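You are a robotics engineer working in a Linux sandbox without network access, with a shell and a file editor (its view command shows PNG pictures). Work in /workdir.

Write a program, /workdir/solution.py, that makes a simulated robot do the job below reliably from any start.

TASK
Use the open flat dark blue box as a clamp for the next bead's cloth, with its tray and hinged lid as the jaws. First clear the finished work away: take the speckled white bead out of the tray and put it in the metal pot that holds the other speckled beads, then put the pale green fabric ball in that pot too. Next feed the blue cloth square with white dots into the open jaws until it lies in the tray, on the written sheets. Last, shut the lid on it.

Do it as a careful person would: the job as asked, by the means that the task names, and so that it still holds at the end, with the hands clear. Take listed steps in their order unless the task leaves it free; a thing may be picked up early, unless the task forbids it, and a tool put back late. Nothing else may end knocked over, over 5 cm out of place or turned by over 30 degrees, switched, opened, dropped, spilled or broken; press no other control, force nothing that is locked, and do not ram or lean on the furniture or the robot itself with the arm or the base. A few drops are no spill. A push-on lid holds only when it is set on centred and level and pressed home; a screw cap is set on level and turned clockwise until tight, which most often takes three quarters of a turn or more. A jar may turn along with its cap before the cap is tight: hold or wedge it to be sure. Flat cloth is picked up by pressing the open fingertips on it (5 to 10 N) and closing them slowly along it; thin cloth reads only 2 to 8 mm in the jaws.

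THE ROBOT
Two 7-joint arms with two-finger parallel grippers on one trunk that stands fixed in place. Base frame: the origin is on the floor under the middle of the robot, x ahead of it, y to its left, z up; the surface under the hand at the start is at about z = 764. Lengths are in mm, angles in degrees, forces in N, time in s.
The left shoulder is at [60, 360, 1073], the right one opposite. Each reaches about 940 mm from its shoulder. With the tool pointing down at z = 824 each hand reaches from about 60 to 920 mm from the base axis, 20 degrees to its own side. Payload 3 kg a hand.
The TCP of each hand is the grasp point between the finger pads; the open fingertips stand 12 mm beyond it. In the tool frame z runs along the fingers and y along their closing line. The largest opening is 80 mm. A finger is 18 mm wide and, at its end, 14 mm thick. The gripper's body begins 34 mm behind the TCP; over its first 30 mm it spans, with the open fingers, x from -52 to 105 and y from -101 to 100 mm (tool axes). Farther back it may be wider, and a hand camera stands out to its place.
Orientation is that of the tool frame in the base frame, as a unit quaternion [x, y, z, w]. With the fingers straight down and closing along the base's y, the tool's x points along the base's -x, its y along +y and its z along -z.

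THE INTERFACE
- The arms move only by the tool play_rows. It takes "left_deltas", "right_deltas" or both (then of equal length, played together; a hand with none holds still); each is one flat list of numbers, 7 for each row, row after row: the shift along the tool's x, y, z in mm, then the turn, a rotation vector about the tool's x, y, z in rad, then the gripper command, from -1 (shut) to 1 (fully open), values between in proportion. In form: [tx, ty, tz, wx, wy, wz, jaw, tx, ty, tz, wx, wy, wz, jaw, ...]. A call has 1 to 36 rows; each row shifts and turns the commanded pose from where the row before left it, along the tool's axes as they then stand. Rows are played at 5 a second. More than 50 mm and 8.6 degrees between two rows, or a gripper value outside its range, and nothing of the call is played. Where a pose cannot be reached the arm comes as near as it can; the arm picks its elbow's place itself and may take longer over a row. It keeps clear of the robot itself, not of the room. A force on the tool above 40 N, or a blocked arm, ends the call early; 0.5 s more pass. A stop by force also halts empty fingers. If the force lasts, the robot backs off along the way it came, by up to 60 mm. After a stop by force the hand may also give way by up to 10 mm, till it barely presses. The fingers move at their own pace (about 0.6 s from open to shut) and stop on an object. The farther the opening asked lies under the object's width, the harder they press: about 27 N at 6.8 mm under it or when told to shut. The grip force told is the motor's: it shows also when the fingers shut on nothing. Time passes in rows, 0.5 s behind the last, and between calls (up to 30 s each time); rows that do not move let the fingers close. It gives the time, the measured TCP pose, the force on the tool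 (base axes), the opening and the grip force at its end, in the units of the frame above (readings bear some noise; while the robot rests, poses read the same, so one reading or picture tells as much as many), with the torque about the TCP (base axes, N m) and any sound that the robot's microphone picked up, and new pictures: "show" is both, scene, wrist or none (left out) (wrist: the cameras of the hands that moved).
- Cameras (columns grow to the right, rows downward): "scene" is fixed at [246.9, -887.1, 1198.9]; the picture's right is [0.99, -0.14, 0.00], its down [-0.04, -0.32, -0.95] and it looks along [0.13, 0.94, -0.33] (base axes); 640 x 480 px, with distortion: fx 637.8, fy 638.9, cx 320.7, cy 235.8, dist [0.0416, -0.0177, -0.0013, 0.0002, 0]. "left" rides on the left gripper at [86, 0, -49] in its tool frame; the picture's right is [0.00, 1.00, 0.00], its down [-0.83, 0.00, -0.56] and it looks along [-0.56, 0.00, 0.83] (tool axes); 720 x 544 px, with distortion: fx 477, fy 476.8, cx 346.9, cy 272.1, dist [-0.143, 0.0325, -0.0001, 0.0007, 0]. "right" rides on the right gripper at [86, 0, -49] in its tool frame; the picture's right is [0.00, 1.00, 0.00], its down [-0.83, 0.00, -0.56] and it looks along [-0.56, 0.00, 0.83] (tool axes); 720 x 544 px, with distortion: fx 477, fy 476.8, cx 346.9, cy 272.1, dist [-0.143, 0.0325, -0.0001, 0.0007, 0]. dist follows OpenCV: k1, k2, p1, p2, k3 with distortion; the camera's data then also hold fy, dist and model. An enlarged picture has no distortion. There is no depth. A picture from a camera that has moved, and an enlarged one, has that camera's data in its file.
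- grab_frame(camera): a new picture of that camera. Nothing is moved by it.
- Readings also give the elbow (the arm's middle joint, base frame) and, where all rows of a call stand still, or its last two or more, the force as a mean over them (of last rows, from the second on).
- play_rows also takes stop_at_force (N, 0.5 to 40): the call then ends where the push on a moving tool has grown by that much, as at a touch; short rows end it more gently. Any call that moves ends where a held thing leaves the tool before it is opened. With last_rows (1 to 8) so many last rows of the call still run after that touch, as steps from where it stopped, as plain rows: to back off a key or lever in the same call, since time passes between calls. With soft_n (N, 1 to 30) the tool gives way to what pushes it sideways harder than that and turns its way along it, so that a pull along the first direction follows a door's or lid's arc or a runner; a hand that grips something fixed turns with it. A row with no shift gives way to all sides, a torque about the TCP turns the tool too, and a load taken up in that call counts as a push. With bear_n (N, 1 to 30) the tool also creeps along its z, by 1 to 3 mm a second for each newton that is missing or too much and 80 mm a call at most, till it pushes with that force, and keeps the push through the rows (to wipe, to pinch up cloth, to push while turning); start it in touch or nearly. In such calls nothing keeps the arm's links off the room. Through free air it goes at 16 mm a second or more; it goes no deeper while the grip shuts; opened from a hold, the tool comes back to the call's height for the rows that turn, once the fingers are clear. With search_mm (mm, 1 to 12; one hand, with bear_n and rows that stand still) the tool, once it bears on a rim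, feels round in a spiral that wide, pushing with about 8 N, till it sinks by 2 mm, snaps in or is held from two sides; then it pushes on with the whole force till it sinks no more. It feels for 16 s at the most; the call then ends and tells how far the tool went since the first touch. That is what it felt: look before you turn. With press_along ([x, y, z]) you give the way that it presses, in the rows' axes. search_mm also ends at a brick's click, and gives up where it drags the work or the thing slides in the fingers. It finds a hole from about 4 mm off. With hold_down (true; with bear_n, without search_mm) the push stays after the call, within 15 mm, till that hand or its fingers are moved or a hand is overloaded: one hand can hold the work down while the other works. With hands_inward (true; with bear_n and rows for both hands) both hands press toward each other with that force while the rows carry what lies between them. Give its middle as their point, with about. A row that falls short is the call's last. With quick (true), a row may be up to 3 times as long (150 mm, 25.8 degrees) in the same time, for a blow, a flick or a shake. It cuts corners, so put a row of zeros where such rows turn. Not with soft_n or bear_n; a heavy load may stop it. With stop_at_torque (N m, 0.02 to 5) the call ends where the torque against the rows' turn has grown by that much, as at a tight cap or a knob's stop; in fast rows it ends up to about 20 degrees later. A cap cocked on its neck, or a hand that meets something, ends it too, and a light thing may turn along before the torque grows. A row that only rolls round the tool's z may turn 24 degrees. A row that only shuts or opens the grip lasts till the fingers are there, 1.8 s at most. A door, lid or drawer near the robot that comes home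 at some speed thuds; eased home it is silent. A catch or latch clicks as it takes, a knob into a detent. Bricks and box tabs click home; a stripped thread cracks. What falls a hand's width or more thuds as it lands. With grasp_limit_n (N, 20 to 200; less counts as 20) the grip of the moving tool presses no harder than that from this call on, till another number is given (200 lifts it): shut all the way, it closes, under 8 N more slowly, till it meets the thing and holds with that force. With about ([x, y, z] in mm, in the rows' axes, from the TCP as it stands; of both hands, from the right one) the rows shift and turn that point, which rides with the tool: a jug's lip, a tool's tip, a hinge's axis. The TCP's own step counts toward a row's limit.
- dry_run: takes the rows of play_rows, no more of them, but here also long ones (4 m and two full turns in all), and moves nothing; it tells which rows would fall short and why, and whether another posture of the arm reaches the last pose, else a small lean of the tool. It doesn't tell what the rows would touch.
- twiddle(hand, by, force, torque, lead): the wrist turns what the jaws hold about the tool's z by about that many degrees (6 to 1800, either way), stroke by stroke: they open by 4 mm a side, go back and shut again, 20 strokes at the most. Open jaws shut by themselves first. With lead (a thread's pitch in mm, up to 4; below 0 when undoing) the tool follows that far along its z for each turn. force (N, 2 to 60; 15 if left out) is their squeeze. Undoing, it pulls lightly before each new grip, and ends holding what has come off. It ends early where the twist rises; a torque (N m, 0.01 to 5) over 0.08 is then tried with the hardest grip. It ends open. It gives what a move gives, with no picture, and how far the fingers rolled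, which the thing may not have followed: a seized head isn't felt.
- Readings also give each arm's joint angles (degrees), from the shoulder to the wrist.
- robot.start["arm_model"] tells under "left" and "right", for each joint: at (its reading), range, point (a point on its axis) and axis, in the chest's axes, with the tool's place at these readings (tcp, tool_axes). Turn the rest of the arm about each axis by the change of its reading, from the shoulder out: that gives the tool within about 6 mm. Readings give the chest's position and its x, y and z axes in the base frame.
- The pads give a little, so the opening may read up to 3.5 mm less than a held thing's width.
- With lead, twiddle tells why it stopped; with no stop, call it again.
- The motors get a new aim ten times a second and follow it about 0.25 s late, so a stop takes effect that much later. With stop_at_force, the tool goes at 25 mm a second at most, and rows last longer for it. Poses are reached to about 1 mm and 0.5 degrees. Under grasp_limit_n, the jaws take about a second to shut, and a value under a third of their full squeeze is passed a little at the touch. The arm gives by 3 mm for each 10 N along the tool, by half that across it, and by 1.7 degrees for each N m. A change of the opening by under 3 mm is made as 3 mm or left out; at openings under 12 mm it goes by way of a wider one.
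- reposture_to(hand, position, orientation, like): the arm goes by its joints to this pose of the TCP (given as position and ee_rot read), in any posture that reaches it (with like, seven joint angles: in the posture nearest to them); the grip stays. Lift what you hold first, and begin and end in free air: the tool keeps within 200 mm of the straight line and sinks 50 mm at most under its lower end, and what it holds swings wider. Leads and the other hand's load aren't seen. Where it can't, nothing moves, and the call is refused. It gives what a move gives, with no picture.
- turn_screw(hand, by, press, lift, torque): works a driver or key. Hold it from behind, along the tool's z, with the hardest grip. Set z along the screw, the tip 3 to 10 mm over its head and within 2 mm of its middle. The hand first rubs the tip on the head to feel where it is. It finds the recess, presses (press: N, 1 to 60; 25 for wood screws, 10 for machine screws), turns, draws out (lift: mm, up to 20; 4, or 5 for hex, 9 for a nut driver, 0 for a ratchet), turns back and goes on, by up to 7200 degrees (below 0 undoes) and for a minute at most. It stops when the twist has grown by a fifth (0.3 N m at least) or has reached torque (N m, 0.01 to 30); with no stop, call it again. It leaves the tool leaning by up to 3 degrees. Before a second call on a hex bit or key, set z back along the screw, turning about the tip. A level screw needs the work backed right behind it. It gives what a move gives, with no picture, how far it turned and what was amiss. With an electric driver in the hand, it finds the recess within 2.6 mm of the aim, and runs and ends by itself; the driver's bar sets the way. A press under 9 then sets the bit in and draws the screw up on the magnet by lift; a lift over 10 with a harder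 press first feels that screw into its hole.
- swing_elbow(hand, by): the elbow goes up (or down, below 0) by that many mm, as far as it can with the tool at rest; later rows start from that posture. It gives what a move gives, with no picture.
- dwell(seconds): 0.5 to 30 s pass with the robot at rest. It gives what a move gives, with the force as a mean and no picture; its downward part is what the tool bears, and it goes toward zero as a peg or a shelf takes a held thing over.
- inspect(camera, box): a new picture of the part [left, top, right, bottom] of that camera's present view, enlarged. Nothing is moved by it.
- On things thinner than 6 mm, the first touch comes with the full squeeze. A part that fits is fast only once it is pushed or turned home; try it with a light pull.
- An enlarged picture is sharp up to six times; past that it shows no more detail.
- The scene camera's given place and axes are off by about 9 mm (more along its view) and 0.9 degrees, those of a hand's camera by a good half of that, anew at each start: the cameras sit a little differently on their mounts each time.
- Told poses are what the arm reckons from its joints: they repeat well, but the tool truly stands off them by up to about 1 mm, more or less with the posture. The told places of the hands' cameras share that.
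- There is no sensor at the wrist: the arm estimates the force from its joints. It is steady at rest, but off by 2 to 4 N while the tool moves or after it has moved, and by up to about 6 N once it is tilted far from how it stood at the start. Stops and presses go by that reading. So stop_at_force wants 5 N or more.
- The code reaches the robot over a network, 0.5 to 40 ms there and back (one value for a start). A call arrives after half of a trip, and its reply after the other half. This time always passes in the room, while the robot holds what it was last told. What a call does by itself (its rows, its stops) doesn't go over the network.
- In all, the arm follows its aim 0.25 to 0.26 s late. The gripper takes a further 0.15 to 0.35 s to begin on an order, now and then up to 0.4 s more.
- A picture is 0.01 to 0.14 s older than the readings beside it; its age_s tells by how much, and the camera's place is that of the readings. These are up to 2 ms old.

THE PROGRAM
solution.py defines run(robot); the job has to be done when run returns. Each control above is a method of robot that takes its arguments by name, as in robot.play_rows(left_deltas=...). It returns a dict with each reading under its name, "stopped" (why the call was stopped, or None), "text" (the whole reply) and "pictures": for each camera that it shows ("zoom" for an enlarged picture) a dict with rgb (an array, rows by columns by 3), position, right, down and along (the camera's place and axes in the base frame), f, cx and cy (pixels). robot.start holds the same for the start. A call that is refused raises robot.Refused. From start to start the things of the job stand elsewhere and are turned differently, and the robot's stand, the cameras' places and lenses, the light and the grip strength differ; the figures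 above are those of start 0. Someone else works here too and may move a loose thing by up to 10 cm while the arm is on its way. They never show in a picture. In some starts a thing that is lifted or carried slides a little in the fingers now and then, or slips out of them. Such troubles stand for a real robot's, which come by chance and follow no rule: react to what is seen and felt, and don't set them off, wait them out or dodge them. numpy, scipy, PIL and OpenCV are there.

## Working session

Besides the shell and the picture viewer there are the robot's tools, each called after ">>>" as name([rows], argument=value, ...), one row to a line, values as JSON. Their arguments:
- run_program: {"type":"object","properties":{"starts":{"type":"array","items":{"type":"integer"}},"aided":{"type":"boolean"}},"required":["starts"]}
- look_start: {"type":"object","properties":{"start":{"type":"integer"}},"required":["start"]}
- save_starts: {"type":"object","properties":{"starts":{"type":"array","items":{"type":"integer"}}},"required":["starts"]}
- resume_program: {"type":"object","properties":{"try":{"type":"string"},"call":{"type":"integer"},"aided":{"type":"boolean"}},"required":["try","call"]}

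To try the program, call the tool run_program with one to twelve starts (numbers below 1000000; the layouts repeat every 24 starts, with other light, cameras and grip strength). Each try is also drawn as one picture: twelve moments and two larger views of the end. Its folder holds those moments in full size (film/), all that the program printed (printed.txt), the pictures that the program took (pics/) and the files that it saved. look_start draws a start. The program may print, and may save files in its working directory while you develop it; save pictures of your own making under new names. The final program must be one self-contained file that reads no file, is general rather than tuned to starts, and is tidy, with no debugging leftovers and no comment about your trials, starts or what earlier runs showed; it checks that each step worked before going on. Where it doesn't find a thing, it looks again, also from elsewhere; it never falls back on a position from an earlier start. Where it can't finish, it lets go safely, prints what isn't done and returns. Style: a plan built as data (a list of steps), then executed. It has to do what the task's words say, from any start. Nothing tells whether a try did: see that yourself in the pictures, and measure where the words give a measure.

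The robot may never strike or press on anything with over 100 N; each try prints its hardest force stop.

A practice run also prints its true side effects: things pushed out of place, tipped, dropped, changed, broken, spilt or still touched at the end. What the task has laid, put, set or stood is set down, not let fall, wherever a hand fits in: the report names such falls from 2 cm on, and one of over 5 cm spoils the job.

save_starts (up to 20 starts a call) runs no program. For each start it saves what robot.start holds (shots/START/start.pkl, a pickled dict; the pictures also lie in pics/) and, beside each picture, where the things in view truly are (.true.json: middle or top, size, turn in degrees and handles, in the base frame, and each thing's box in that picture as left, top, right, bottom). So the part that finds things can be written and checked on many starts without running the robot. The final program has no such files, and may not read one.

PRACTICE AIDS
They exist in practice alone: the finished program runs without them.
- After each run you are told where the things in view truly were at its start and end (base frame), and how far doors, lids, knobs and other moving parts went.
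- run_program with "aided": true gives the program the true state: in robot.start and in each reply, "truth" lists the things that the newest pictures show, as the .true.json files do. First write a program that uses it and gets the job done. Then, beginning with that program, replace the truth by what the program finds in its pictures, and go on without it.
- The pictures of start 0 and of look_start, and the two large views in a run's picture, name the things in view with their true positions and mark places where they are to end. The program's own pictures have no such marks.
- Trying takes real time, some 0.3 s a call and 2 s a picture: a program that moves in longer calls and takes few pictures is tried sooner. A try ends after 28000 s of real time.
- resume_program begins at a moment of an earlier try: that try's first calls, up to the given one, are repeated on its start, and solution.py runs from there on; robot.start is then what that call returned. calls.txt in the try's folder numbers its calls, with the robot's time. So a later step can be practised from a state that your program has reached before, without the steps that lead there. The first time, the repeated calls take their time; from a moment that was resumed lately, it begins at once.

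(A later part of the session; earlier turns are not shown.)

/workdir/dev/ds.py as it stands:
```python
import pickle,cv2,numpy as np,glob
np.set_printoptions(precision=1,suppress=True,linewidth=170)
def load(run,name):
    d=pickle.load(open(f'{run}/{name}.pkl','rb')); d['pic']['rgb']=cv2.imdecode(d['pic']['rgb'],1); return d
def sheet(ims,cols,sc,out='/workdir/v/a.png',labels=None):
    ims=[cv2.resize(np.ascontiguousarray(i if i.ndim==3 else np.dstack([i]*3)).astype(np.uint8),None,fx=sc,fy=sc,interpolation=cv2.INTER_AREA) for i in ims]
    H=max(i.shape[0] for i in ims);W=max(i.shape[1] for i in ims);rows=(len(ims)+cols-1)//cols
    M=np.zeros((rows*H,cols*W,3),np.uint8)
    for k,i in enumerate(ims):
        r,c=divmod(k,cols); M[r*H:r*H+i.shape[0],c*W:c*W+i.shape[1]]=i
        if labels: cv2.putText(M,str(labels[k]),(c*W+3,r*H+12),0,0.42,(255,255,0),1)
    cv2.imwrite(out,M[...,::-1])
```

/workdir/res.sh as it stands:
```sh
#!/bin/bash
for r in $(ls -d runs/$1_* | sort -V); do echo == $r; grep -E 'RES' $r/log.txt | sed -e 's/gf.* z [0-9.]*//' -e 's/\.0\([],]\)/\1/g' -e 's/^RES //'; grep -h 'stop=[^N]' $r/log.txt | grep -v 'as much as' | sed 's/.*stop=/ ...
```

>>> run_program(starts=[5,10,35,55,81,100,104,123], aided=true)

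```text
start 5: the program ran to its end; ended at 96 s after 75 calls; force stops 0; side effects: none; picture: runs/017_start5/film.png
truly, at the start (base frame, mm): finished fabric bead middle [388.0, 91.0, 777.0], turned -91.0 degrees; pot of finished beads middle [374.0, -109.0, 790.0], turned 177.0 degrees; fabric ball middle [655.0, -19.0, 781.0], turned -90.0 degrees; patchwork square middle [370.0, 340.0, 760.0], its own corners [[311.0, 391.0, 760.0], [319.0, 281.0, 760.0], [429.0, 289.0, 760.0], [421.0, 399.0, 760.0]], 100% lying open; flat box for recipe sheets middle [410.0, 120.0, 766.0], turned -90.0 degrees; lid of the recipe box middle [502.0, 120.0, 837.0], turned to 110.0 degrees (shut 0.0, open 110.0); bail of the pot of finished beads middle [323.0, -106.0, 822.0], turned to -0.0 degrees (shut 0.0, open 165.0); finished fabric bead middle [401.0, -101.0, 777.0], turned 77.0 degrees; finished fabric bead middle [374.0, -109.0, 777.0], turned 77.0 degrees; finished fabric bead middle [381.0, -81.0, 777.0], turned 77.0 degrees; finished fabric bead middle [353.0, -89.0, 777.0], turned 77.0 degrees; stray fabric scrap middle [634.0, -59.0, 766.0], its own corners [[628.0, -45.0, 766.0], [627.0, -67.0, 766.0], [639.0, -68.0, 766.0], [640.0, -57.0, 766.0]], 100% lying open; leather thimble middle [666.0, -75.0, 772.0], turned -82.0 degrees; sewing box lid middle [642.0, -331.0, 813.0], turned to -0.0 degrees (shut 0.0, open 93.0); fabric scrap middle [680.0, -126.0, 766.0], its own corners [[677.0, -121.0, 766.0], [675.0, -131.0, 766.0], [682.0, -134.0, 766.0], [685.0, -120.0, 767.0]], 100% lying open; fabric scrap middle [681.0, -119.0, 766.0], its own corners [[677.0, -118.0, 766.0], [677.0, -122.0, 766.0], [686.0, -119.0, 766.0], [682.0, -115.0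, 766.0]], 100% lying open
truly, at the end (base frame, mm): finished fabric bead middle [388.0, -96.0, 789.0], turned -89.0 degrees; pot of finished beads middle [374.0, -109.0, 790.0], turned 177.0 degrees; fabric ball middle [362.0, -121.0, 801.0], turned -128.0 degrees; patchwork square middle [416.0, 120.0, 766.0], its own corners [[358.0, 167.0, 765.0], [409.0, 99.0, 766.0], [464.0, 74.0, 766.0], [468.0, 170.0, 765.0]], 78% lying open; flat box for recipe sheets middle [412.0, 120.0, 766.0], turned -90.0 degrees; lid of the recipe box middle [410.0, 120.0, 773.0], turned to -0.0 degrees (shut 0.0, open 110.0); recipe sheet middle [411.0, 120.0, 764.0], its own corners [[352.0, 184.0, 764.0], [354.0, 54.0, 764.0], [469.0, 56.0, 764.0], [467.0, 186.0, 764.0]], 100% lying open; recipe sheet middle [411.0, 120.0, 764.0], its own corners [[355.0, 186.0, 764.0], [352.0, 56.0, 764.0], [467.0, 54.0, 764.0], [470.0, 184.0, 764.0]], 100% lying open; finished fabric bead middle [382.0, -74.0, 777.0], turned 99.0 degrees; finished fabric bead middle [409.0, -102.0, 777.0], turned 67.0 degrees; bail of the pot of finished beads middle [324.0, -106.0, 822.0], turned to -0.0 degrees (shut 0.0, open 165.0); finished fabric bead middle [354.0, -89.0, 777.0], turned 77.0 degrees; finished fabric bead middle [372.0, -111.0, 777.0], turned 76.0 degrees; frosted craft mat middle [684.0, 51.0, 765.0], turned -90.0 degrees; stray fabric scrap middle [634.0, -59.0, 766.0], its own corners [[628.0, -45.0, 766.0], [627.0, -67.0, 766.0], [639.0, -68.0, 766.0], [640.0, -57.0, 766.0]], 100% lying open; stray fabric scrap middle [710.0, 26.0, 766.0], its own corners [[699.0, 31.0, 766.0], [696.0, 25.0, 766.0], [728.0, 20.0, 766.0], [717.0, 30.0, 766.0]], 100% lying open
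truly, parts that move: lid of the recipe box turns from 0 (shut) to 110 (open) degrees: 110 at the start, -0 to 110 on the way, -0 at the end; bail of the pot of finished beads turns from 0 (shut) to 165 (open) degrees: -0 at the start, -0 to -0 on the way, -0 at the end; sewing box lid turns from 0 (shut) to 93 (open) degrees: -0 at the start, -0 to -0 on the way, -0 at the end; bail of the small aluminium pot turns from 0 (shut) to 165 (open) degrees: -0 at the start, -0 to -0 on the way, -0 at the end; craft scale tare button slides from 0 (shut) to 2 (open) mm: -0 at the start, -0 to -0 on the way, -0 at the end

start 10: the program ran to its end; ended at 100 s after 75 calls; force stops 0; side effects: none; picture: runs/017_start10/film.png
truly, at the start (base frame, mm): finished fabric bead middle [388.0, 91.0, 777.0], turned -91.0 degrees; pot of finished beads middle [377.0, -335.0, 790.0], turned -174.0 degrees; fabric ball middle [655.0, -19.0, 781.0], turned -90.0 degrees; patchwork square middle [370.0, 340.0, 760.0], its own corners [[311.0, 391.0, 760.0], [319.0, 281.0, 760.0], [429.0, 289.0, 760.0], [421.0, 399.0, 760.0]], 100% lying open; flat box for recipe sheets middle [410.0, 120.0, 766.0], turned -90.0 degrees; lid of the recipe box middle [502.0, 120.0, 837.0], turned to 110.0 degrees (shut 0.0, open 110.0); bail of the small aluminium pot middle [775.0, -206.0, 828.0], turned to -0.0 degrees (shut 0.0, open 165.0); sewing box lid middle [642.0, -331.0, 813.0], turned to -0.0 degrees (shut 0.0, open 93.0); small aluminium pot middle [771.0, -155.0, 796.0], turned -85.0 degrees; fabric scrap middle [685.0, -131.0, 766.0], its own corners [[683.0, -127.0, 767.0], [681.0, -135.0, 766.0], [687.0, -136.0, 766.0], [689.0, -127.0, 766.0]],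 100% lying open; fabric scrap middle [680.0, -126.0, 766.0], its own corners [[677.0, -121.0, 766.0], [675.0, -131.0, 766.0], [682.0, -134.0, 766.0], [685.0, -120.0, 767.0]], 100% lying open; fabric scrap middle [698.0, -136.0, 766.0], its own corners [[692.0, -131.0, 766.0], [699.0, -140.0, 766.0], [702.0, -141.0, 766.0], [700.0, -133.0, 766.0]], 100% lying open; fabric scrap middle [681.0, -119.0, 766.0], its own corners [[677.0, -118.0, 766.0], [677.0, -122.0, 766.0], [686.0, -119.0, 766.0], [682.0, -115.0, 766.0]], 100% lying open; fabric scrap middle [699.0, -131.0, 766.0], its own corners [[694.0, -128.0, 766.0], [694.0, -135.0, 766.0], [704.0, -135.0, 766.0], [705.0, -127.0, 766.0]], 100% lying open; thread cone middle [775.0, -157.0, 787.0], turned -135.0 degrees; fabric scrap middle [695.0, -124.0, 766.0], its own corners [[686.0, -119.0, 767.0], [684.0, -128.0, 766.0], [703.0, -129.0, 766.0], [709.0, -120.0, 766.0]], 100% lying open
truly, at the end (base frame, mm): finished fabric bead middle [397.0, -338.0, 790.0], turned -153.0 degrees; pot of finished beads middle [379.0, -335.0, 790.0], turned -174.0 degrees; fabric ball middle [366.0, -343.0, 801.0], turned 171.0 degrees; flat box for recipe sheets middle [411.0, 120.0, 766.0], turned -90.0 degrees; lid of the recipe box middle [410.0, 120.0, 773.0], turned to -0.0 degrees (shut 0.0, open 110.0); recipe sheet middle [411.0, 120.0, 764.0], its own corners [[352.0, 184.0, 764.0], [355.0, 54.0, 764.0], [470.0, 56.0, 764.0], [467.0, 186.0, 764.0]], 100% lying open; recipe sheet middle [411.0, 120.0, 764.0], its own corners [[354.0, 186.0, 764.0], [352.0, 56.0, 764.0], [467.0, 54.0, 764.0], [469.0, 184.0, 764.0]], 100% lying open; frosted craft mat middle [684.0, 51.0, 765.0], turned -90.0 degrees; stray fabric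 scrap middle [634.0, -59.0, 766.0], its own corners [[628.0, -45.0, 766.0], [627.0, -67.0, 766.0], [639.0, -68.0, 766.0], [640.0, -57.0, 766.0]], 100% lying open; stray fabric scrap middle [710.0, 26.0, 766.0], its own corners [[699.0, 31.0, 766.0], [696.0, 25.0, 766.0], [728.0, 20.0, 766.0], [717.0, 30.0, 766.0]], 100% lying open; leather thimble middle [666.0, -75.0, 772.0], turned -82.0 degrees; long darning needle middle [762.0, 199.0, 817.0], turned 56.0 degrees; thread spool middle [757.0, 69.0, 791.0], turned 134.0 degrees; stray fabric scrap middle [733.0, -41.0, 766.0], its own corners [[727.0, -39.0, 766.0], [732.0, -46.0, 766.0], [739.0, -43.0, 767.0], [735.0, -33.0, 766.0]], 100% lying open; fabric scrap middle [702.0, -87.0, 766.0], its own corners [[699.0, -80.0, 766.0], [698.0, -92.0, 766.0], [708.0, -90.0, 766.0], [708.0, -90.0, 766.0]], 100% lying open; pincushion middle [775.0, 218.0, 788.0], turned -90.0 degrees
truly, parts that move: lid of the recipe box turns from 0 (shut) to 110 (open) degrees: 110 at the start, -0 to 110 on the way, -0 at the end; bail of the small aluminium pot turns from 0 (shut) to 165 (open) degrees: -0 at the start, -0 to -0 on the way, -0 at the end; sewing box lid turns from 0 (shut) to 93 (open) degrees: -0 at the start, -0 to -0 on the way, -0 at the end; bail of the pot of finished beads turns from 0 (shut) to 165 (open) degrees: -0 at the start, -0 to -0 on the way, -0 at the end; top drawer of the notions chest slides from 0 (shut) to 140 (open) mm: 0 at the start, 0 to 0 on the way, 0 at the end; second drawer of the notions chest slides from 0 (shut) to 140 (open) mm: 0 at the start, 0 to 0 on the way, 0 at the end; third drawer of the notions chest slides from 0 (shut) to 140 (open) mm: 0 at the start, 0 to 0 on the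 way, 0 at the end; bottom drawer of the notions chest slides from 0 (shut) to 140 (open) mm: 0 at the start, 0 to 0 on the way, 0 at the end

start 35: the program ran to its end; ended at 97 s after 75 calls; force stops 0; side effects: none; picture: runs/017_start35/film.png
truly, at the start (base frame, mm): finished fabric bead middle [388.0, 91.0, 777.0], turned -91.0 degrees; pot of finished beads middle [361.0, -165.0, 790.0], turned -56.0 degrees; fabric ball middle [655.0, -19.0, 781.0], turned -90.0 degrees; patchwork square middle [370.0, 340.0, 760.0], its own corners [[311.0, 391.0, 760.0], [319.0, 281.0, 760.0], [429.0, 289.0, 760.0], [421.0, 399.0, 760.0]], 100% lying open; flat box for recipe sheets middle [410.0, 120.0, 766.0], turned -90.0 degrees; lid of the recipe box middle [502.0, 120.0, 837.0], turned to 110.0 degrees (shut 0.0, open 110.0); bail of the pot of finished beads middle [389.0, -207.0, 822.0], turned to -0.0 degrees (shut 0.0, open 165.0); finished fabric bead middle [364.0, -137.0, 777.0], turned -156.0 degrees; finished fabric bead middle [387.0, -153.0, 777.0], turned -156.0 degrees; finished fabric bead middle [338.0, -148.0, 777.0], turned -156.0 degrees; finished fabric bead middle [361.0, -165.0, 777.0], turned -156.0 degrees; finished fabric bead middle [384.0, -182.0, 777.0], turned -156.0 degrees; finished fabric bead middle [335.0, -177.0, 777.0], turned -156.0 degrees; finished fabric bead middle [358.0, -193.0, 777.0], turned -156.0 degrees; recipe sheet middle [410.0, 120.0, 764.0], its own corners [[351.0, 184.0, 764.0], [354.0, 54.0, 764.0], [469.0, 56.0, 764.0], [466.0, 186.0, 764.0]], 100% lying open; recipe sheet middle [410.0, 120.0, 764.0], its own corners [[354.0, 186.0, 764.0], [351.0, 56.0, 764.0], [466.0,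 54.0, 764.0], [469.0, 184.0, 764.0]], 100% lying open
truly, at the end (base frame, mm): finished fabric bead middle [353.0, -149.0, 794.0], turned -132.0 degrees; pot of finished beads middle [361.0, -165.0, 790.0], turned -56.0 degrees; fabric ball middle [365.0, -179.0, 801.0], turned -159.0 degrees; patchwork square middle [412.0, 114.0, 766.0], its own corners [[354.0, 162.0, 765.0], [377.0, 57.0, 765.0], [464.0, 73.0, 765.0], [463.0, 169.0, 765.0]], 90% lying open; flat box for recipe sheets middle [410.0, 120.0, 766.0], turned -90.0 degrees; lid of the recipe box middle [409.0, 120.0, 773.0], turned to -0.0 degrees (shut 0.0, open 110.0); recipe sheet middle [410.0, 120.0, 764.0], its own corners [[351.0, 184.0, 764.0], [354.0, 54.0, 764.0], [469.0, 56.0, 764.0], [466.0, 186.0, 764.0]], 100% lying open; recipe sheet middle [410.0, 120.0, 764.0], its own corners [[354.0, 186.0, 764.0], [351.0, 56.0, 764.0], [466.0, 54.0, 764.0], [469.0, 184.0, 764.0]], 100% lying open; frosted craft mat middle [684.0, 51.0, 765.0], turned -90.0 degrees; stray fabric scrap middle [634.0, -59.0, 766.0], its own corners [[628.0, -45.0, 766.0], [627.0, -67.0, 766.0], [639.0, -68.0, 766.0], [640.0, -57.0, 766.0]], 100% lying open; stray fabric scrap middle [710.0, 26.0, 766.0], its own corners [[699.0, 31.0, 766.0], [696.0, 25.0, 766.0], [728.0, 20.0, 766.0], [717.0, 30.0, 766.0]], 100% lying open; leather thimble middle [666.0, -75.0, 772.0], turned -82.0 degrees; thread spool middle [757.0, 69.0, 791.0], turned 134.0 degrees; bail of the pot of finished beads middle [389.0, -207.0, 822.0], turned to -0.0 degrees (shut 0.0, open 165.0); stray fabric scrap middle [733.0, -41.0, 766.0], its own corners [[727.0, -39.0, 766.0], [732.0, -46.0, 766.0], [739.0, -43.0, 767.0], [735.0, -33.0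, 766.0]], 100% lying open; fabric scrap middle [702.0, -87.0, 766.0], its own corners [[699.0, -80.0, 766.0], [698.0, -92.0, 766.0], [708.0, -90.0, 766.0], [708.0, -90.0, 766.0]], 100% lying open
truly, parts that move: lid of the recipe box turns from 0 (shut) to 110 (open) degrees: 110 at the start, -0 to 110 on the way, -0 at the end; bail of the pot of finished beads turns from 0 (shut) to 165 (open) degrees: -0 at the start, -0 to -0 on the way, -0 at the end; sewing box lid turns from 0 (shut) to 93 (open) degrees: -0 at the start, -0 to -0 on the way, -0 at the end; top drawer of the notions chest slides from 0 (shut) to 140 (open) mm: 0 at the start, 0 to 0 on the way, 0 at the end; bail of the small aluminium pot turns from 0 (shut) to 165 (open) degrees: -0 at the start, -0 to -0 on the way, -0 at the end; craft scale tare button slides from 0 (shut) to 2 (open) mm: -0 at the start, -0 to -0 on the way, -0 at the end

start 55: the program ran to its end; ended at 94 s after 75 calls; force stops 0; side effects: none; picture: runs/017_start55/film.png
truly, at the start (base frame, mm): finished fabric bead middle [388.0, 91.0, 777.0], turned -91.0 degrees; pot of finished beads middle [390.0, -101.0, 790.0], turned 58.0 degrees; fabric ball middle [655.0, -20.0, 781.0], turned -90.0 degrees; patchwork square middle [370.0, 340.0, 760.0], its own corners [[311.0, 391.0, 760.0], [319.0, 281.0, 760.0], [429.0, 289.0, 760.0], [421.0, 399.0, 760.0]], 100% lying open; flat box for recipe sheets middle [410.0, 120.0, 766.0], turned -90.0 degrees; lid of the recipe box middle [502.0, 120.0, 837.0], turned to 110.0 degrees (shut 0.0, open 110.0); bail of the pot of finished beads middle [416.0, -58.0, 822.0], turned to -0.0 degrees (shut 0.0, open 165.0); stray fabric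 scrap middle [634.0, -59.0, 766.0], its own corners [[628.0, -45.0, 766.0], [627.0, -67.0, 766.0], [639.0, -68.0, 766.0], [640.0, -57.0, 766.0]], 100% lying open; leather thimble middle [666.0, -75.0, 772.0], turned -82.0 degrees; fabric scrap middle [681.0, -119.0, 766.0], its own corners [[677.0, -118.0, 766.0], [677.0, -122.0, 766.0], [686.0, -120.0, 766.0], [682.0, -115.0, 766.0]], 100% lying open; fabric scrap middle [680.0, -126.0, 766.0], its own corners [[677.0, -121.0, 766.0], [675.0, -131.0, 766.0], [682.0, -134.0, 766.0], [685.0, -120.0, 767.0]], 100% lying open; fabric scrap middle [688.0, -114.0, 766.0], its own corners [[685.0, -110.0, 766.0], [685.0, -119.0, 766.0], [690.0, -118.0, 766.0], [692.0, -109.0, 766.0]], 100% lying open; fabric scrap middle [685.0, -131.0, 766.0], its own corners [[683.0, -127.0, 767.0], [681.0, -135.0, 766.0], [687.0, -136.0, 766.0], [689.0, -127.0, 766.0]], 100% lying open; fabric scrap middle [695.0, -124.0, 766.0], its own corners [[686.0, -119.0, 767.0], [684.0, -128.0, 766.0], [703.0, -129.0, 766.0], [709.0, -120.0, 766.0]], 100% lying open; bail of the small aluminium pot middle [775.0, -206.0, 828.0], turned to -0.0 degrees (shut 0.0, open 165.0); fabric scrap middle [698.0, -108.0, 766.0], its own corners [[693.0, -107.0, 766.0], [693.0, -113.0, 766.0], [703.0, -112.0, 766.0], [702.0, -102.0, 766.0]], 100% lying open
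truly, at the end (base frame, mm): finished fabric bead middle [373.0, -119.0, 794.0], turned -70.0 degrees; pot of finished beads middle [389.0, -102.0, 790.0], turned 58.0 degrees; fabric ball middle [397.0, -93.0, 799.0], turned -156.0 degrees; flat box for recipe sheets middle [410.0, 120.0, 766.0], turned -90.0 degrees; lid of the recipe box middle [409.0, 120.0, 773.0], turned to -0.0 degrees (shut 0.0, open 110.0); recipe sheet middle [410.0, 120.0, 764.0], its own corners [[351.0, 184.0, 764.0], [354.0, 54.0, 764.0], [469.0, 56.0, 764.0], [466.0, 186.0, 764.0]], 100% lying open; recipe sheet middle [410.0, 120.0, 764.0], its own corners [[354.0, 186.0, 764.0], [351.0, 56.0, 764.0], [466.0, 54.0, 764.0], [469.0, 184.0, 764.0]], 100% lying open; bail of the pot of finished beads middle [415.0, -59.0, 822.0], turned to -0.0 degrees (shut 0.0, open 165.0); finished fabric bead middle [395.0, -74.0, 777.0], turned -42.0 degrees; finished fabric bead middle [416.0, -93.0, 777.0], turned -42.0 degrees; finished fabric bead middle [368.0, -84.0, 777.0], turned -42.0 degrees; finished fabric bead middle [384.0, -105.0, 777.0], turned -43.0 degrees; finished fabric bead middle [410.0, -121.0, 777.0], turned -42.0 degrees; finished fabric bead middle [355.0, -114.0, 777.0], turned -59.0 degrees; frosted craft mat middle [685.0, 50.0, 765.0], turned -90.0 degrees; stray fabric scrap middle [634.0, -59.0, 766.0], its own corners [[628.0, -45.0, 766.0], [627.0, -67.0, 766.0], [639.0, -68.0, 766.0], [640.0, -57.0, 766.0]], 100% lying open
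truly, parts that move: lid of the recipe box turns from 0 (shut) to 110 (open) degrees: 110 at the start, -0 to 110 on the way, -0 at the end; bail of the pot of finished beads turns from 0 (shut) to 165 (open) degrees: -0 at the start, -0 to -0 on the way, -0 at the end; bail of the small aluminium pot turns from 0 (shut) to 165 (open) degrees: -0 at the start, -0 to -0 on the way, -0 at the end; sewing box lid turns from 0 (shut) to 93 (open) degrees: -0 at the start, -0 to -0 on the way, -0 at the end; top drawer of the notions chest slides from 0 (shut) to 140 (open) mm: 0 at the start, 0 to 0 on the way, 0 at the end; craft scale tare button slides from 0 (shut) to 2 (open) mm: -0 at the start, -0 to -0 on the way, -0 at the end

start 81: the program ran to its end; ended at 100 s after 75 calls; force stops 0; side effects: none; picture: runs/017_start81/film.png
truly, at the start (base frame, mm): finished fabric bead middle [388.0, 141.0, 777.0], turned -91.0 degrees; pot of finished beads middle [386.0, -252.0, 790.0], turned 33.0 degrees; fabric ball middle [655.0, 31.0, 781.0], turned -90.0 degrees; patchwork square middle [370.0, 390.0, 760.0], its own corners [[311.0, 441.0, 760.0], [319.0, 331.0, 760.0], [429.0, 339.0, 760.0], [421.0, 449.0, 760.0]], 100% lying open; flat box for recipe sheets middle [410.0, 170.0, 766.0], turned -90.0 degrees; lid of the recipe box middle [502.0, 170.0, 837.0], turned to 110.0 degrees (shut 0.0, open 110.0); glass-headed pin middle [761.0, 283.0, 809.0], turned -47.0 degrees; glass-headed pin middle [752.0, 266.0, 808.0], turned 4.0 degrees; scrap bowl middle [740.0, 455.0, 782.0], turned -90.0 degrees; glass-headed pin middle [779.0, 291.0, 808.0], turned -99.0 degrees; long darning needle middle [762.0, 249.0, 817.0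], turned 56.0 degrees; glass-headed pin middle [793.0, 278.0, 809.0], turned -150.0 degrees; finished fabric bead middle [705.0, 577.0, 773.0], turned -90.0 degrees; glass-headed pin middle [781.0, 249.0, 809.0], turned 107.0 degrees; bail of the pot of finished beads middle [428.0, -224.0, 822.0], turned to -0.0 degrees (shut 0.0, open 165.0); pincushion middle [775.0, 268.0, 788.0], turned -90.0 degrees
truly, at the end (base frame, mm): pot of finished beads middle [385.0, -253.0, 790.0], turned 33.0 degrees; fabric ball middle [396.0, -248.0, 798.0], turned -164.0 degrees; flat box for recipe sheets middle [410.0, 170.0, 766.0], turned -90.0 degrees; lid of the recipe box middle [409.0, 170.0, 773.0], turned to 0.1 degrees (shut 0.0, open 110.0); recipe sheet middle [410.0, 170.0, 764.0], its own corners [[351.0, 234.0, 764.0], [354.0, 104.0, 764.0], [469.0, 106.0, 764.0], [466.0, 236.0, 764.0]], 100% lying open; recipe sheet middle [410.0, 170.0, 764.0], its own corners [[354.0, 236.0, 764.0], [352.0, 106.0, 764.0], [467.0, 104.0, 764.0], [469.0, 234.0, 764.0]], 100% lying open; frosted craft mat middle [685.0, 101.0, 765.0], turned -90.0 degrees; stray fabric scrap middle [634.0, -9.0, 766.0], its own corners [[628.0, 5.0, 766.0], [627.0, -17.0, 766.0], [639.0, -18.0, 766.0], [640.0, -7.0, 766.0]], 100% lying open; stray fabric scrap middle [710.0, 76.0, 766.0], its own corners [[699.0, 81.0, 766.0], [696.0, 75.0, 766.0], [728.0, 70.0, 766.0], [717.0, 80.0, 766.0]], 100% lying open; glass-headed pin middle [752.0, 266.0, 808.0], turned 4.0 degrees; leather thimble middle [666.0, -25.0, 772.0], turned -82.0 degrees; long darning needle middle [762.0, 249.0, 817.0], turned 56.0 degrees; thread spool middle [757.0, 119.0, 791.0], turned 134.0 degrees; glass-headed pin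 middle [761.0, 283.0, 809.0], turned -47.0 degrees; glass-headed pin middle [781.0, 249.0, 809.0], turned 107.0 degrees; glass-headed pin middle [779.0, 291.0, 808.0], turned -99.0 degrees
truly, parts that move: lid of the recipe box turns from 0 (shut) to 110 (open) degrees: 110 at the start, 0.1 to 110 on the way, 0.1 at the end; bail of the pot of finished beads turns from 0 (shut) to 165 (open) degrees: -0 at the start, -0 to -0 on the way, -0 at the end; sewing box lid turns from 0 (shut) to 93 (open) degrees: -0 at the start, -0 to -0 on the way, -0 at the end; top drawer of the notions chest slides from 0 (shut) to 140 (open) mm: 0 at the start, 0 to 0 on the way, 0 at the end; second drawer of the notions chest slides from 0 (shut) to 140 (open) mm: 0 at the start, 0 to 0 on the way, 0 at the end; third drawer of the notions chest slides from 0 (shut) to 140 (open) mm: 0 at the start, 0 to 0 on the way, 0 at the end; craft scale tare button slides from 0 (shut) to 2 (open) mm: -0 at the start, -0 to -0 on the way, -0 at the end

start 100: the program ran to its end; ended at 105 s after 75 calls; force stops 0; side effects: none; picture: runs/017_start100/film.png
truly, at the start (base frame, mm): finished fabric bead middle [388.0, 41.0, 777.0], turned -91.0 degrees; pot of finished beads middle [306.0, -409.0, 790.0], turned 168.0 degrees; fabric ball middle [655.0, -70.0, 781.0], turned -90.0 degrees; patchwork square middle [370.0, 290.0, 760.0], its own corners [[311.0, 341.0, 760.0], [319.0, 231.0, 760.0], [429.0, 239.0, 760.0], [421.0, 349.0, 760.0]], 100% lying open; flat box for recipe sheets middle [410.0, 70.0, 766.0], turned -90.0 degrees; lid of the recipe box middle [502.0, 70.0, 837.0], turned to 110.0 degrees (shut 0.0, open 110.0); sewing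 box lid middle [641.0, -381.0, 813.0], turned to -0.0 degrees (shut 0.0, open 93.0); bail of the small aluminium pot middle [775.0, -256.0, 828.0], turned to -0.0 degrees (shut 0.0, open 165.0); fabric scrap middle [680.0, -176.0, 766.0], its own corners [[677.0, -171.0, 766.0], [675.0, -181.0, 766.0], [682.0, -184.0, 766.0], [685.0, -170.0, 767.0]], 100% lying open; fabric scrap middle [685.0, -181.0, 766.0], its own corners [[683.0, -177.0, 767.0], [681.0, -185.0, 766.0], [687.0, -186.0, 766.0], [689.0, -177.0, 766.0]], 100% lying open; fabric scrap middle [681.0, -169.0, 766.0], its own corners [[677.0, -168.0, 766.0], [677.0, -172.0, 766.0], [686.0, -170.0, 766.0], [682.0, -165.0, 766.0]], 100% lying open; fabric scrap middle [698.0, -186.0, 766.0], its own corners [[692.0, -181.0, 766.0], [699.0, -190.0, 766.0], [702.0, -191.0, 766.0], [700.0, -183.0, 766.0]], 100% lying open; fabric scrap middle [688.0, -164.0, 766.0], its own corners [[685.0, -160.0, 766.0], [685.0, -169.0, 766.0], [690.0, -168.0, 766.0], [692.0, -159.0, 766.0]], 100% lying open; fabric scrap middle [695.0, -174.0, 766.0], its own corners [[686.0, -169.0, 767.0], [684.0, -178.0, 766.0], [703.0, -179.0, 766.0], [709.0, -170.0, 766.0]], 100% lying open; fabric scrap middle [699.0, -181.0, 766.0], its own corners [[694.0, -178.0, 766.0], [694.0, -185.0, 766.0], [704.0, -185.0, 766.0], [705.0, -177.0, 766.0]], 100% lying open; leather thimble middle [666.0, -125.0, 772.0], turned -82.0 degrees
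truly, at the end (base frame, mm): finished fabric bead middle [323.0, -418.0, 790.0], turned -122.0 degrees; pot of finished beads middle [306.0, -409.0, 790.0], turned 168.0 degrees; fabric ball middle [287.0, -405.0, 799.0], turned 163.0 degrees; flat box for recipe sheets middle [411.0, 69.0, 766.0], turned -90.0 degrees; lid of the recipe box middle [409.0, 69.0, 773.0], turned to -0.0 degrees (shut 0.0, open 110.0); frosted craft mat middle [685.0, 0.0, 765.0], turned -90.0 degrees; stray fabric scrap middle [634.0, -109.0, 766.0], its own corners [[628.0, -95.0, 766.0], [627.0, -117.0, 766.0], [639.0, -118.0, 766.0], [640.0, -107.0, 766.0]], 100% lying open; stray fabric scrap middle [710.0, -24.0, 766.0], its own corners [[699.0, -19.0, 766.0], [696.0, -25.0, 766.0], [728.0, -30.0, 766.0], [717.0, -21.0, 766.0]], 100% lying open; leather thimble middle [666.0, -125.0, 772.0], turned -82.0 degrees; long darning needle middle [762.0, 149.0, 817.0], turned 56.0 degrees; thread spool middle [757.0, 19.0, 791.0], turned 134.0 degrees; glass-headed pin middle [781.0, 148.0, 809.0], turned 107.0 degrees; stray fabric scrap middle [733.0, -91.0, 766.0], its own corners [[727.0, -90.0, 766.0], [732.0, -96.0, 766.0], [739.0, -93.0, 767.0], [735.0, -83.0, 766.0]], 100% lying open; fabric scrap middle [702.0, -137.0, 766.0], its own corners [[698.0, -130.0, 766.0], [698.0, -142.0, 766.0], [708.0, -140.0, 766.0], [708.0, -140.0, 766.0]], 100% lying open; glass-headed pin middle [779.0, 191.0, 808.0], turned -99.0 degrees; pincushion middle [775.0, 168.0, 788.0], turned -90.0 degrees
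truly, parts that move: lid of the recipe box turns from 0 (shut) to 110 (open) degrees: 110 at the start, -0 to 110 on the way, -0 at the end; sewing box lid turns from 0 (shut) to 93 (open) degrees: -0 at the start, -0 to -0 on the way, -0 at the end; bail of the small aluminium pot turns from 0 (shut) to 165 (open) degrees: -0 at the start, -0 to -0 on the way, -0 at the end; bail of the pot of finished beads turns from 0 (shut) to 165 (open) degrees: -0 at the start, -0 to -0 on the way, -0 at the end; top drawer of the notions chest slides from 0 (shut) to 140 (open) mm: 0 at the start, 0 to 0 on the way, 0 at the end; second drawer of the notions chest slides from 0 (shut) to 140 (open) mm: 0 at the start, 0 to 0 on the way, 0 at the end

start 104: the program ran to its end; ended at 100 s after 75 calls; force stops 0; side effects: none; picture: runs/017_start104/film.png
truly, at the start (base frame, mm): finished fabric bead middle [388.0, 41.0, 777.0], turned -91.0 degrees; pot of finished beads middle [335.0, -367.0, 790.0], turned -29.0 degrees; fabric ball middle [655.0, -70.0, 781.0], turned -90.0 degrees; patchwork square middle [370.0, 290.0, 760.0], its own corners [[311.0, 341.0, 760.0], [319.0, 231.0, 760.0], [429.0, 239.0, 760.0], [421.0, 349.0, 760.0]], 100% lying open; flat box for recipe sheets middle [410.0, 70.0, 766.0], turned -90.0 degrees; lid of the recipe box middle [502.0, 70.0, 837.0], turned to 110.0 degrees (shut 0.0, open 110.0); glass-headed pin middle [761.0, 183.0, 809.0], turned -47.0 degrees; long darning needle middle [762.0, 149.0, 817.0], turned 56.0 degrees; bail of the pot of finished beads middle [379.0, -392.0, 822.0], turned to -0.0 degrees (shut 0.0, open 165.0); sewing box lid middle [641.0, -381.0, 813.0], turned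 to -0.0 degrees (shut 0.0, open 93.0); pincushion middle [775.0, 168.0, 788.0], turned -90.0 degrees; stray fabric scrap middle [634.0, -109.0, 766.0], its own corners [[628.0, -95.0, 766.0], [627.0, -117.0, 766.0], [639.0, -118.0, 766.0], [640.0, -107.0, 766.0]], 100% lying open; leather thimble middle [666.0, -125.0, 772.0], turned -82.0 degrees; scrap bowl middle [740.0, 355.0, 782.0], turned -90.0 degrees; fabric scrap middle [680.0, -176.0, 766.0], its own corners [[677.0, -171.0, 766.0], [675.0, -181.0, 766.0], [682.0, -184.0, 766.0], [685.0, -170.0, 767.0]], 100% lying open; bail of the small aluminium pot middle [775.0, -256.0, 828.0], turned to -0.0 degrees (shut 0.0, open 165.0)
truly, at the end (base frame, mm): finished fabric bead middle [298.0, -380.0, 795.0], turned -87.0 degrees; pot of finished beads middle [335.0, -367.0, 790.0], turned -29.0 degrees; fabric ball middle [343.0, -372.0, 797.0], turned -174.0 degrees; flat box for recipe sheets middle [410.0, 70.0, 766.0], turned -90.0 degrees; lid of the recipe box middle [409.0, 70.0, 773.0], turned to -0.0 degrees (shut 0.0, open 110.0); frosted craft mat middle [685.0, 0.0, 765.0], turned -90.0 degrees; stray fabric scrap middle [634.0, -109.0, 766.0], its own corners [[628.0, -95.0, 766.0], [627.0, -117.0, 766.0], [639.0, -118.0, 766.0], [640.0, -107.0, 766.0]], 100% lying open; stray fabric scrap middle [710.0, -24.0, 766.0], its own corners [[699.0, -19.0, 766.0], [696.0, -25.0, 766.0], [728.0, -30.0, 766.0], [717.0, -21.0, 766.0]], 100% lying open; leather thimble middle [666.0, -125.0, 772.0], turned -82.0 degrees; long darning needle middle [762.0, 149.0, 817.0], turned 56.0 degrees; thread spool middle [757.0, 19.0, 791.0], turned 134.0 degrees; stray fabric scrap middle [733.0, -91.0, 766.0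], its own corners [[727.0, -90.0, 766.0], [732.0, -96.0, 766.0], [739.0, -93.0, 767.0], [735.0, -83.0, 766.0]], 100% lying open; fabric scrap middle [702.0, -137.0, 766.0], its own corners [[698.0, -130.0, 766.0], [698.0, -142.0, 766.0], [708.0, -140.0, 766.0], [708.0, -140.0, 766.0]], 100% lying open; pincushion middle [775.0, 168.0, 788.0], turned -90.0 degrees; stray fabric scrap middle [748.0, -70.0, 766.0], its own corners [[739.0, -65.0, 766.0], [739.0, -65.0, 766.0], [756.0, -81.0, 766.0], [749.0, -62.0, 766.0]], 100% lying open; fabric scrap middle [707.0, -136.0, 766.0], its own corners [[703.0, -133.0, 766.0], [706.0, -140.0, 766.0], [712.0, -139.0, 767.0], [709.0, -134.0, 766.0]], 100% lying open
truly, parts that move: lid of the recipe box turns from 0 (shut) to 110 (open) degrees: 110 at the start, -0 to 110 on the way, -0 at the end; bail of the pot of finished beads turns from 0 (shut) to 165 (open) degrees: -0 at the start, -0 to -0 on the way, -0 at the end; sewing box lid turns from 0 (shut) to 93 (open) degrees: -0 at the start, -0 to -0 on the way, -0 at the end; bail of the small aluminium pot turns from 0 (shut) to 165 (open) degrees: -0 at the start, -0 to -0 on the way, -0 at the end; top drawer of the notions chest slides from 0 (shut) to 140 (open) mm: 0 at the start, 0 to 0 on the way, 0 at the end; second drawer of the notions chest slides from 0 (shut) to 140 (open) mm: 0 at the start, 0 to 0 on the way, 0 at the end; third drawer of the notions chest slides from 0 (shut) to 140 (open) mm: 0 at the start, 0 to 0 on the way, 0 at the end; craft scale tare button slides from 0 (shut) to 2 (open) mm: -0 at the start, -0 to -0 on the way, -0 at the end

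start 123: the program ran to its end; ended at 95 s after 75 calls; force stops 0; side effects: finished fabric bead was let fall 3 cm into its place; picture: runs/017_start123/film.png
truly, at the start (base frame, mm): finished fabric bead middle [388.0, 41.0, 777.0], turned -91.0 degrees; pot of finished beads middle [330.0, -231.0, 790.0], turned 144.0 degrees; fabric ball middle [655.0, -70.0, 781.0], turned -90.0 degrees; patchwork square middle [370.0, 290.0, 760.0], its own corners [[311.0, 341.0, 760.0], [319.0, 231.0, 760.0], [429.0, 239.0, 760.0], [421.0, 349.0, 760.0]], 100% lying open; flat box for recipe sheets middle [410.0, 70.0, 766.0], turned -90.0 degrees; lid of the recipe box middle [502.0, 70.0, 837.0], turned to 110.0 degrees (shut 0.0, open 110.0); bail of the pot of finished beads middle [289.0, -201.0, 822.0], turned to -0.0 degrees (shut 0.0, open 165.0); scrap bowl middle [740.0, 355.0, 782.0], turned -90.0 degrees; stray fabric scrap middle [634.0, -109.0, 766.0], its own corners [[628.0, -95.0, 766.0], [627.0, -117.0, 766.0], [639.0, -118.0, 766.0], [640.0, -107.0, 766.0]], 100% lying open; leather thimble middle [666.0, -125.0, 772.0], turned -82.0 degrees; glass-headed pin middle [761.0, 183.0, 809.0], turned -47.0 degrees; finished fabric bead middle [705.0, 477.0, 773.0], turned -90.0 degrees; glass-headed pin middle [752.0, 166.0, 808.0], turned 4.0 degrees; glass-headed pin middle [779.0, 191.0, 808.0], turned -99.0 degrees; fabric scrap middle [680.0, -176.0, 766.0], its own corners [[677.0, -171.0, 766.0], [675.0, -181.0, 766.0], [682.0, -184.0, 766.0], [685.0, -170.0, 767.0]], 100% lying open; sewing box lid middle [641.0, -381.0, 813.0], turned to -0.0 degrees (shut 0.0, open 93.0)
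truly, at the end (base frame, mm): pot of finished beads middle [330.0, -231.0, 790.0], turned 144.0 degrees; fabric ball middle [318.0, -220.0, 801.0], turned -147.0 degrees; flat box for recipe sheets middle [410.0, 70.0, 766.0], turned -90.0 degrees; lid of the recipe box middle [409.0, 70.0, 773.0], turned to -0.0 degrees (shut 0.0, open 110.0); frosted craft mat middle [685.0, 0.0, 765.0], turned -90.0 degrees; stray fabric scrap middle [634.0, -109.0, 766.0], its own corners [[628.0, -95.0, 766.0], [627.0, -117.0, 766.0], [639.0, -118.0, 766.0], [640.0, -107.0, 766.0]], 100% lying open; stray fabric scrap middle [710.0, -24.0, 766.0], its own corners [[699.0, -19.0, 766.0], [696.0, -25.0, 766.0], [728.0, -30.0, 766.0], [717.0, -21.0, 766.0]], 100% lying open; glass-headed pin middle [752.0, 166.0, 808.0], turned 4.0 degrees; bail of the pot of finished beads middle [289.0, -201.0, 822.0], turned to -0.0 degrees (shut 0.0, open 165.0); leather thimble middle [666.0, -125.0, 772.0], turned -82.0 degrees; long darning needle middle [762.0, 149.0, 817.0], turned 56.0 degrees; thread spool middle [757.0, 19.0, 791.0], turned 134.0 degrees; glass-headed pin middle [761.0, 183.0, 809.0], turned -47.0 degrees; glass-headed pin middle [781.0, 148.0, 809.0], turned 107.0 degrees; stray fabric scrap middle [733.0, -91.0, 766.0], its own corners [[727.0, -90.0, 766.0], [732.0, -96.0, 766.0], [739.0, -93.0, 767.0], [735.0, -83.0, 766.0]], 100% lying open; glass-headed pin middle [779.0, 191.0, 808.0], turned -99.0 degrees
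truly, parts that move: lid of the recipe box turns from 0 (shut) to 110 (open) degrees: 110 at the start, -0 to 110 on the way, -0 at the end; bail of the pot of finished beads turns from 0 (shut) to 165 (open) degrees: -0 at the start, -0 to -0 on the way, -0 at the end; sewing box lid turns from 0 (shut) to 93 (open) degrees: -0 at the start, -0 to -0 on the way, -0 at the end; bail of the small aluminium pot turns from 0 (shut) to 165 (open) degrees: -0 at the start, -0 to -0 on the way, -0 at the end
```

```bash
cd /workdir && ./res.sh 017 | tr '\n' ' ' | sed 's/== /\n/g'
```

```text
runs/017_start5 bead 19.0 put [ 374.6 -108.9  804.3] ball 24.2 put [ 372.7 -108.8  811.5] pinch 1.6 773.3 cloth [415, 120, 766] [[357, 167, 765], [409, 99, 766], [466, 78, 767], [467, 170, 765]] 778.0 0.8 
runs/017_start10 bead 18.3 put [ 377.  -335.7  804. ] ball 26.3 put [ 375.9 -336.1  810.2] pinch 1.8 772.8 cloth [413, 116, 766] [[353, 164, 765], [376, 58, 765], [465, 73, 766], [463, 172, 765]] 777.0 0.91 
runs/017_start35 bead 18.4 put [ 361.5 -164.6  804.7] ball 23.5 put [ 361.5 -165.1  819.5] pinch 1.7 773.2 cloth [412, 115, 766] [[354, 162, 765], [378, 57, 765], [466, 78, 768], [463, 169, 765]] 779.0 0.88 
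runs/017_start55 bead 18.1 put [ 390.  -100.8  805. ] ball 24.1 put [ 391.2 -100.1  807.2] pinch 1.8 772.6 cloth [412, 116, 766] [[352, 162, 765], [374, 56, 765], [466, 76, 765], [462, 172, 765]] 777.0 0.93 
runs/017_start81 bead 19.2 put [ 386.8 -251.9  805.1] ball 24.2 put [ 386.6 -251.5  808.6] pinch 1.5 773.3 cloth [406, 168, 766] [[344, 208, 774], [377, 106, 765], [463, 126, 765], [448, 231, 765]] 774.0 0.94 
runs/017_start100 bead 18.7 put [ 306.2 -409.2  804.9] ball 23.4 put [ 306.  -408.9  818.5] pinch 1.8 773.0 cloth [412, 65, 766] [[353, 112, 765], [375, 7, 765], [464, 26, 765], [462, 121, 765]] 779.0 0.92 
runs/017_start104 bead 19.5 put [ 336.5 -367.   805.7] ball 26.8 put [ 335.1 -366.9  808.4] pinch 1.8 773.3 cloth [412, 67, 766] [[353, 115, 765], [373, 9, 765], [464, 25, 765], [463, 122, 765]] 778.0 0.93 
runs/017_start123 bead 19.5 put [ 329.8 -230.6  834.1] ball 26.6 put [ 331.  -231.6  817.7] pinch 1.6 772.9 cloth [411, 66, 766] [[352, 113, 765], [372, 7, 765], [464, 23, 765], [462, 121, 765]] 777.0 0.94 
```

```bash
cd /workdir && ls runs | tail -12 | tr '\n' ' ' && grep -n -i -m3 -A0 'stop_at_force' runs/017_start123/calls.txt | cut -c1-300; cd dev && python3 -c "
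from ds import *
R=sorted(glob.glob('../runs/01[67]_*'))
ims=[];L=[]
for n in ['box','ball','balldone']:
    for r in R[1:]:
        ims.append(load(r,n)['pic']['rgb']);L.append(r[-8:])
sheet(ims,10,0.215,labels=L)
sheet([load('../runs/017_start81',n)['pic']['rgb'] for n in ['lifted','over','laid','box3']]+[load('../runs/017_start5',n)['pic']['rgb'] for n in ['lifted','over','laid','box3']],4,0.45,out='/workdir/v/b.png')"
```

```text
015_start75 016_start0 016_start2 016_start6 017_start10 017_start100 017_start104 017_start123 017_start35 017_start5 017_start55 017_start81 
```

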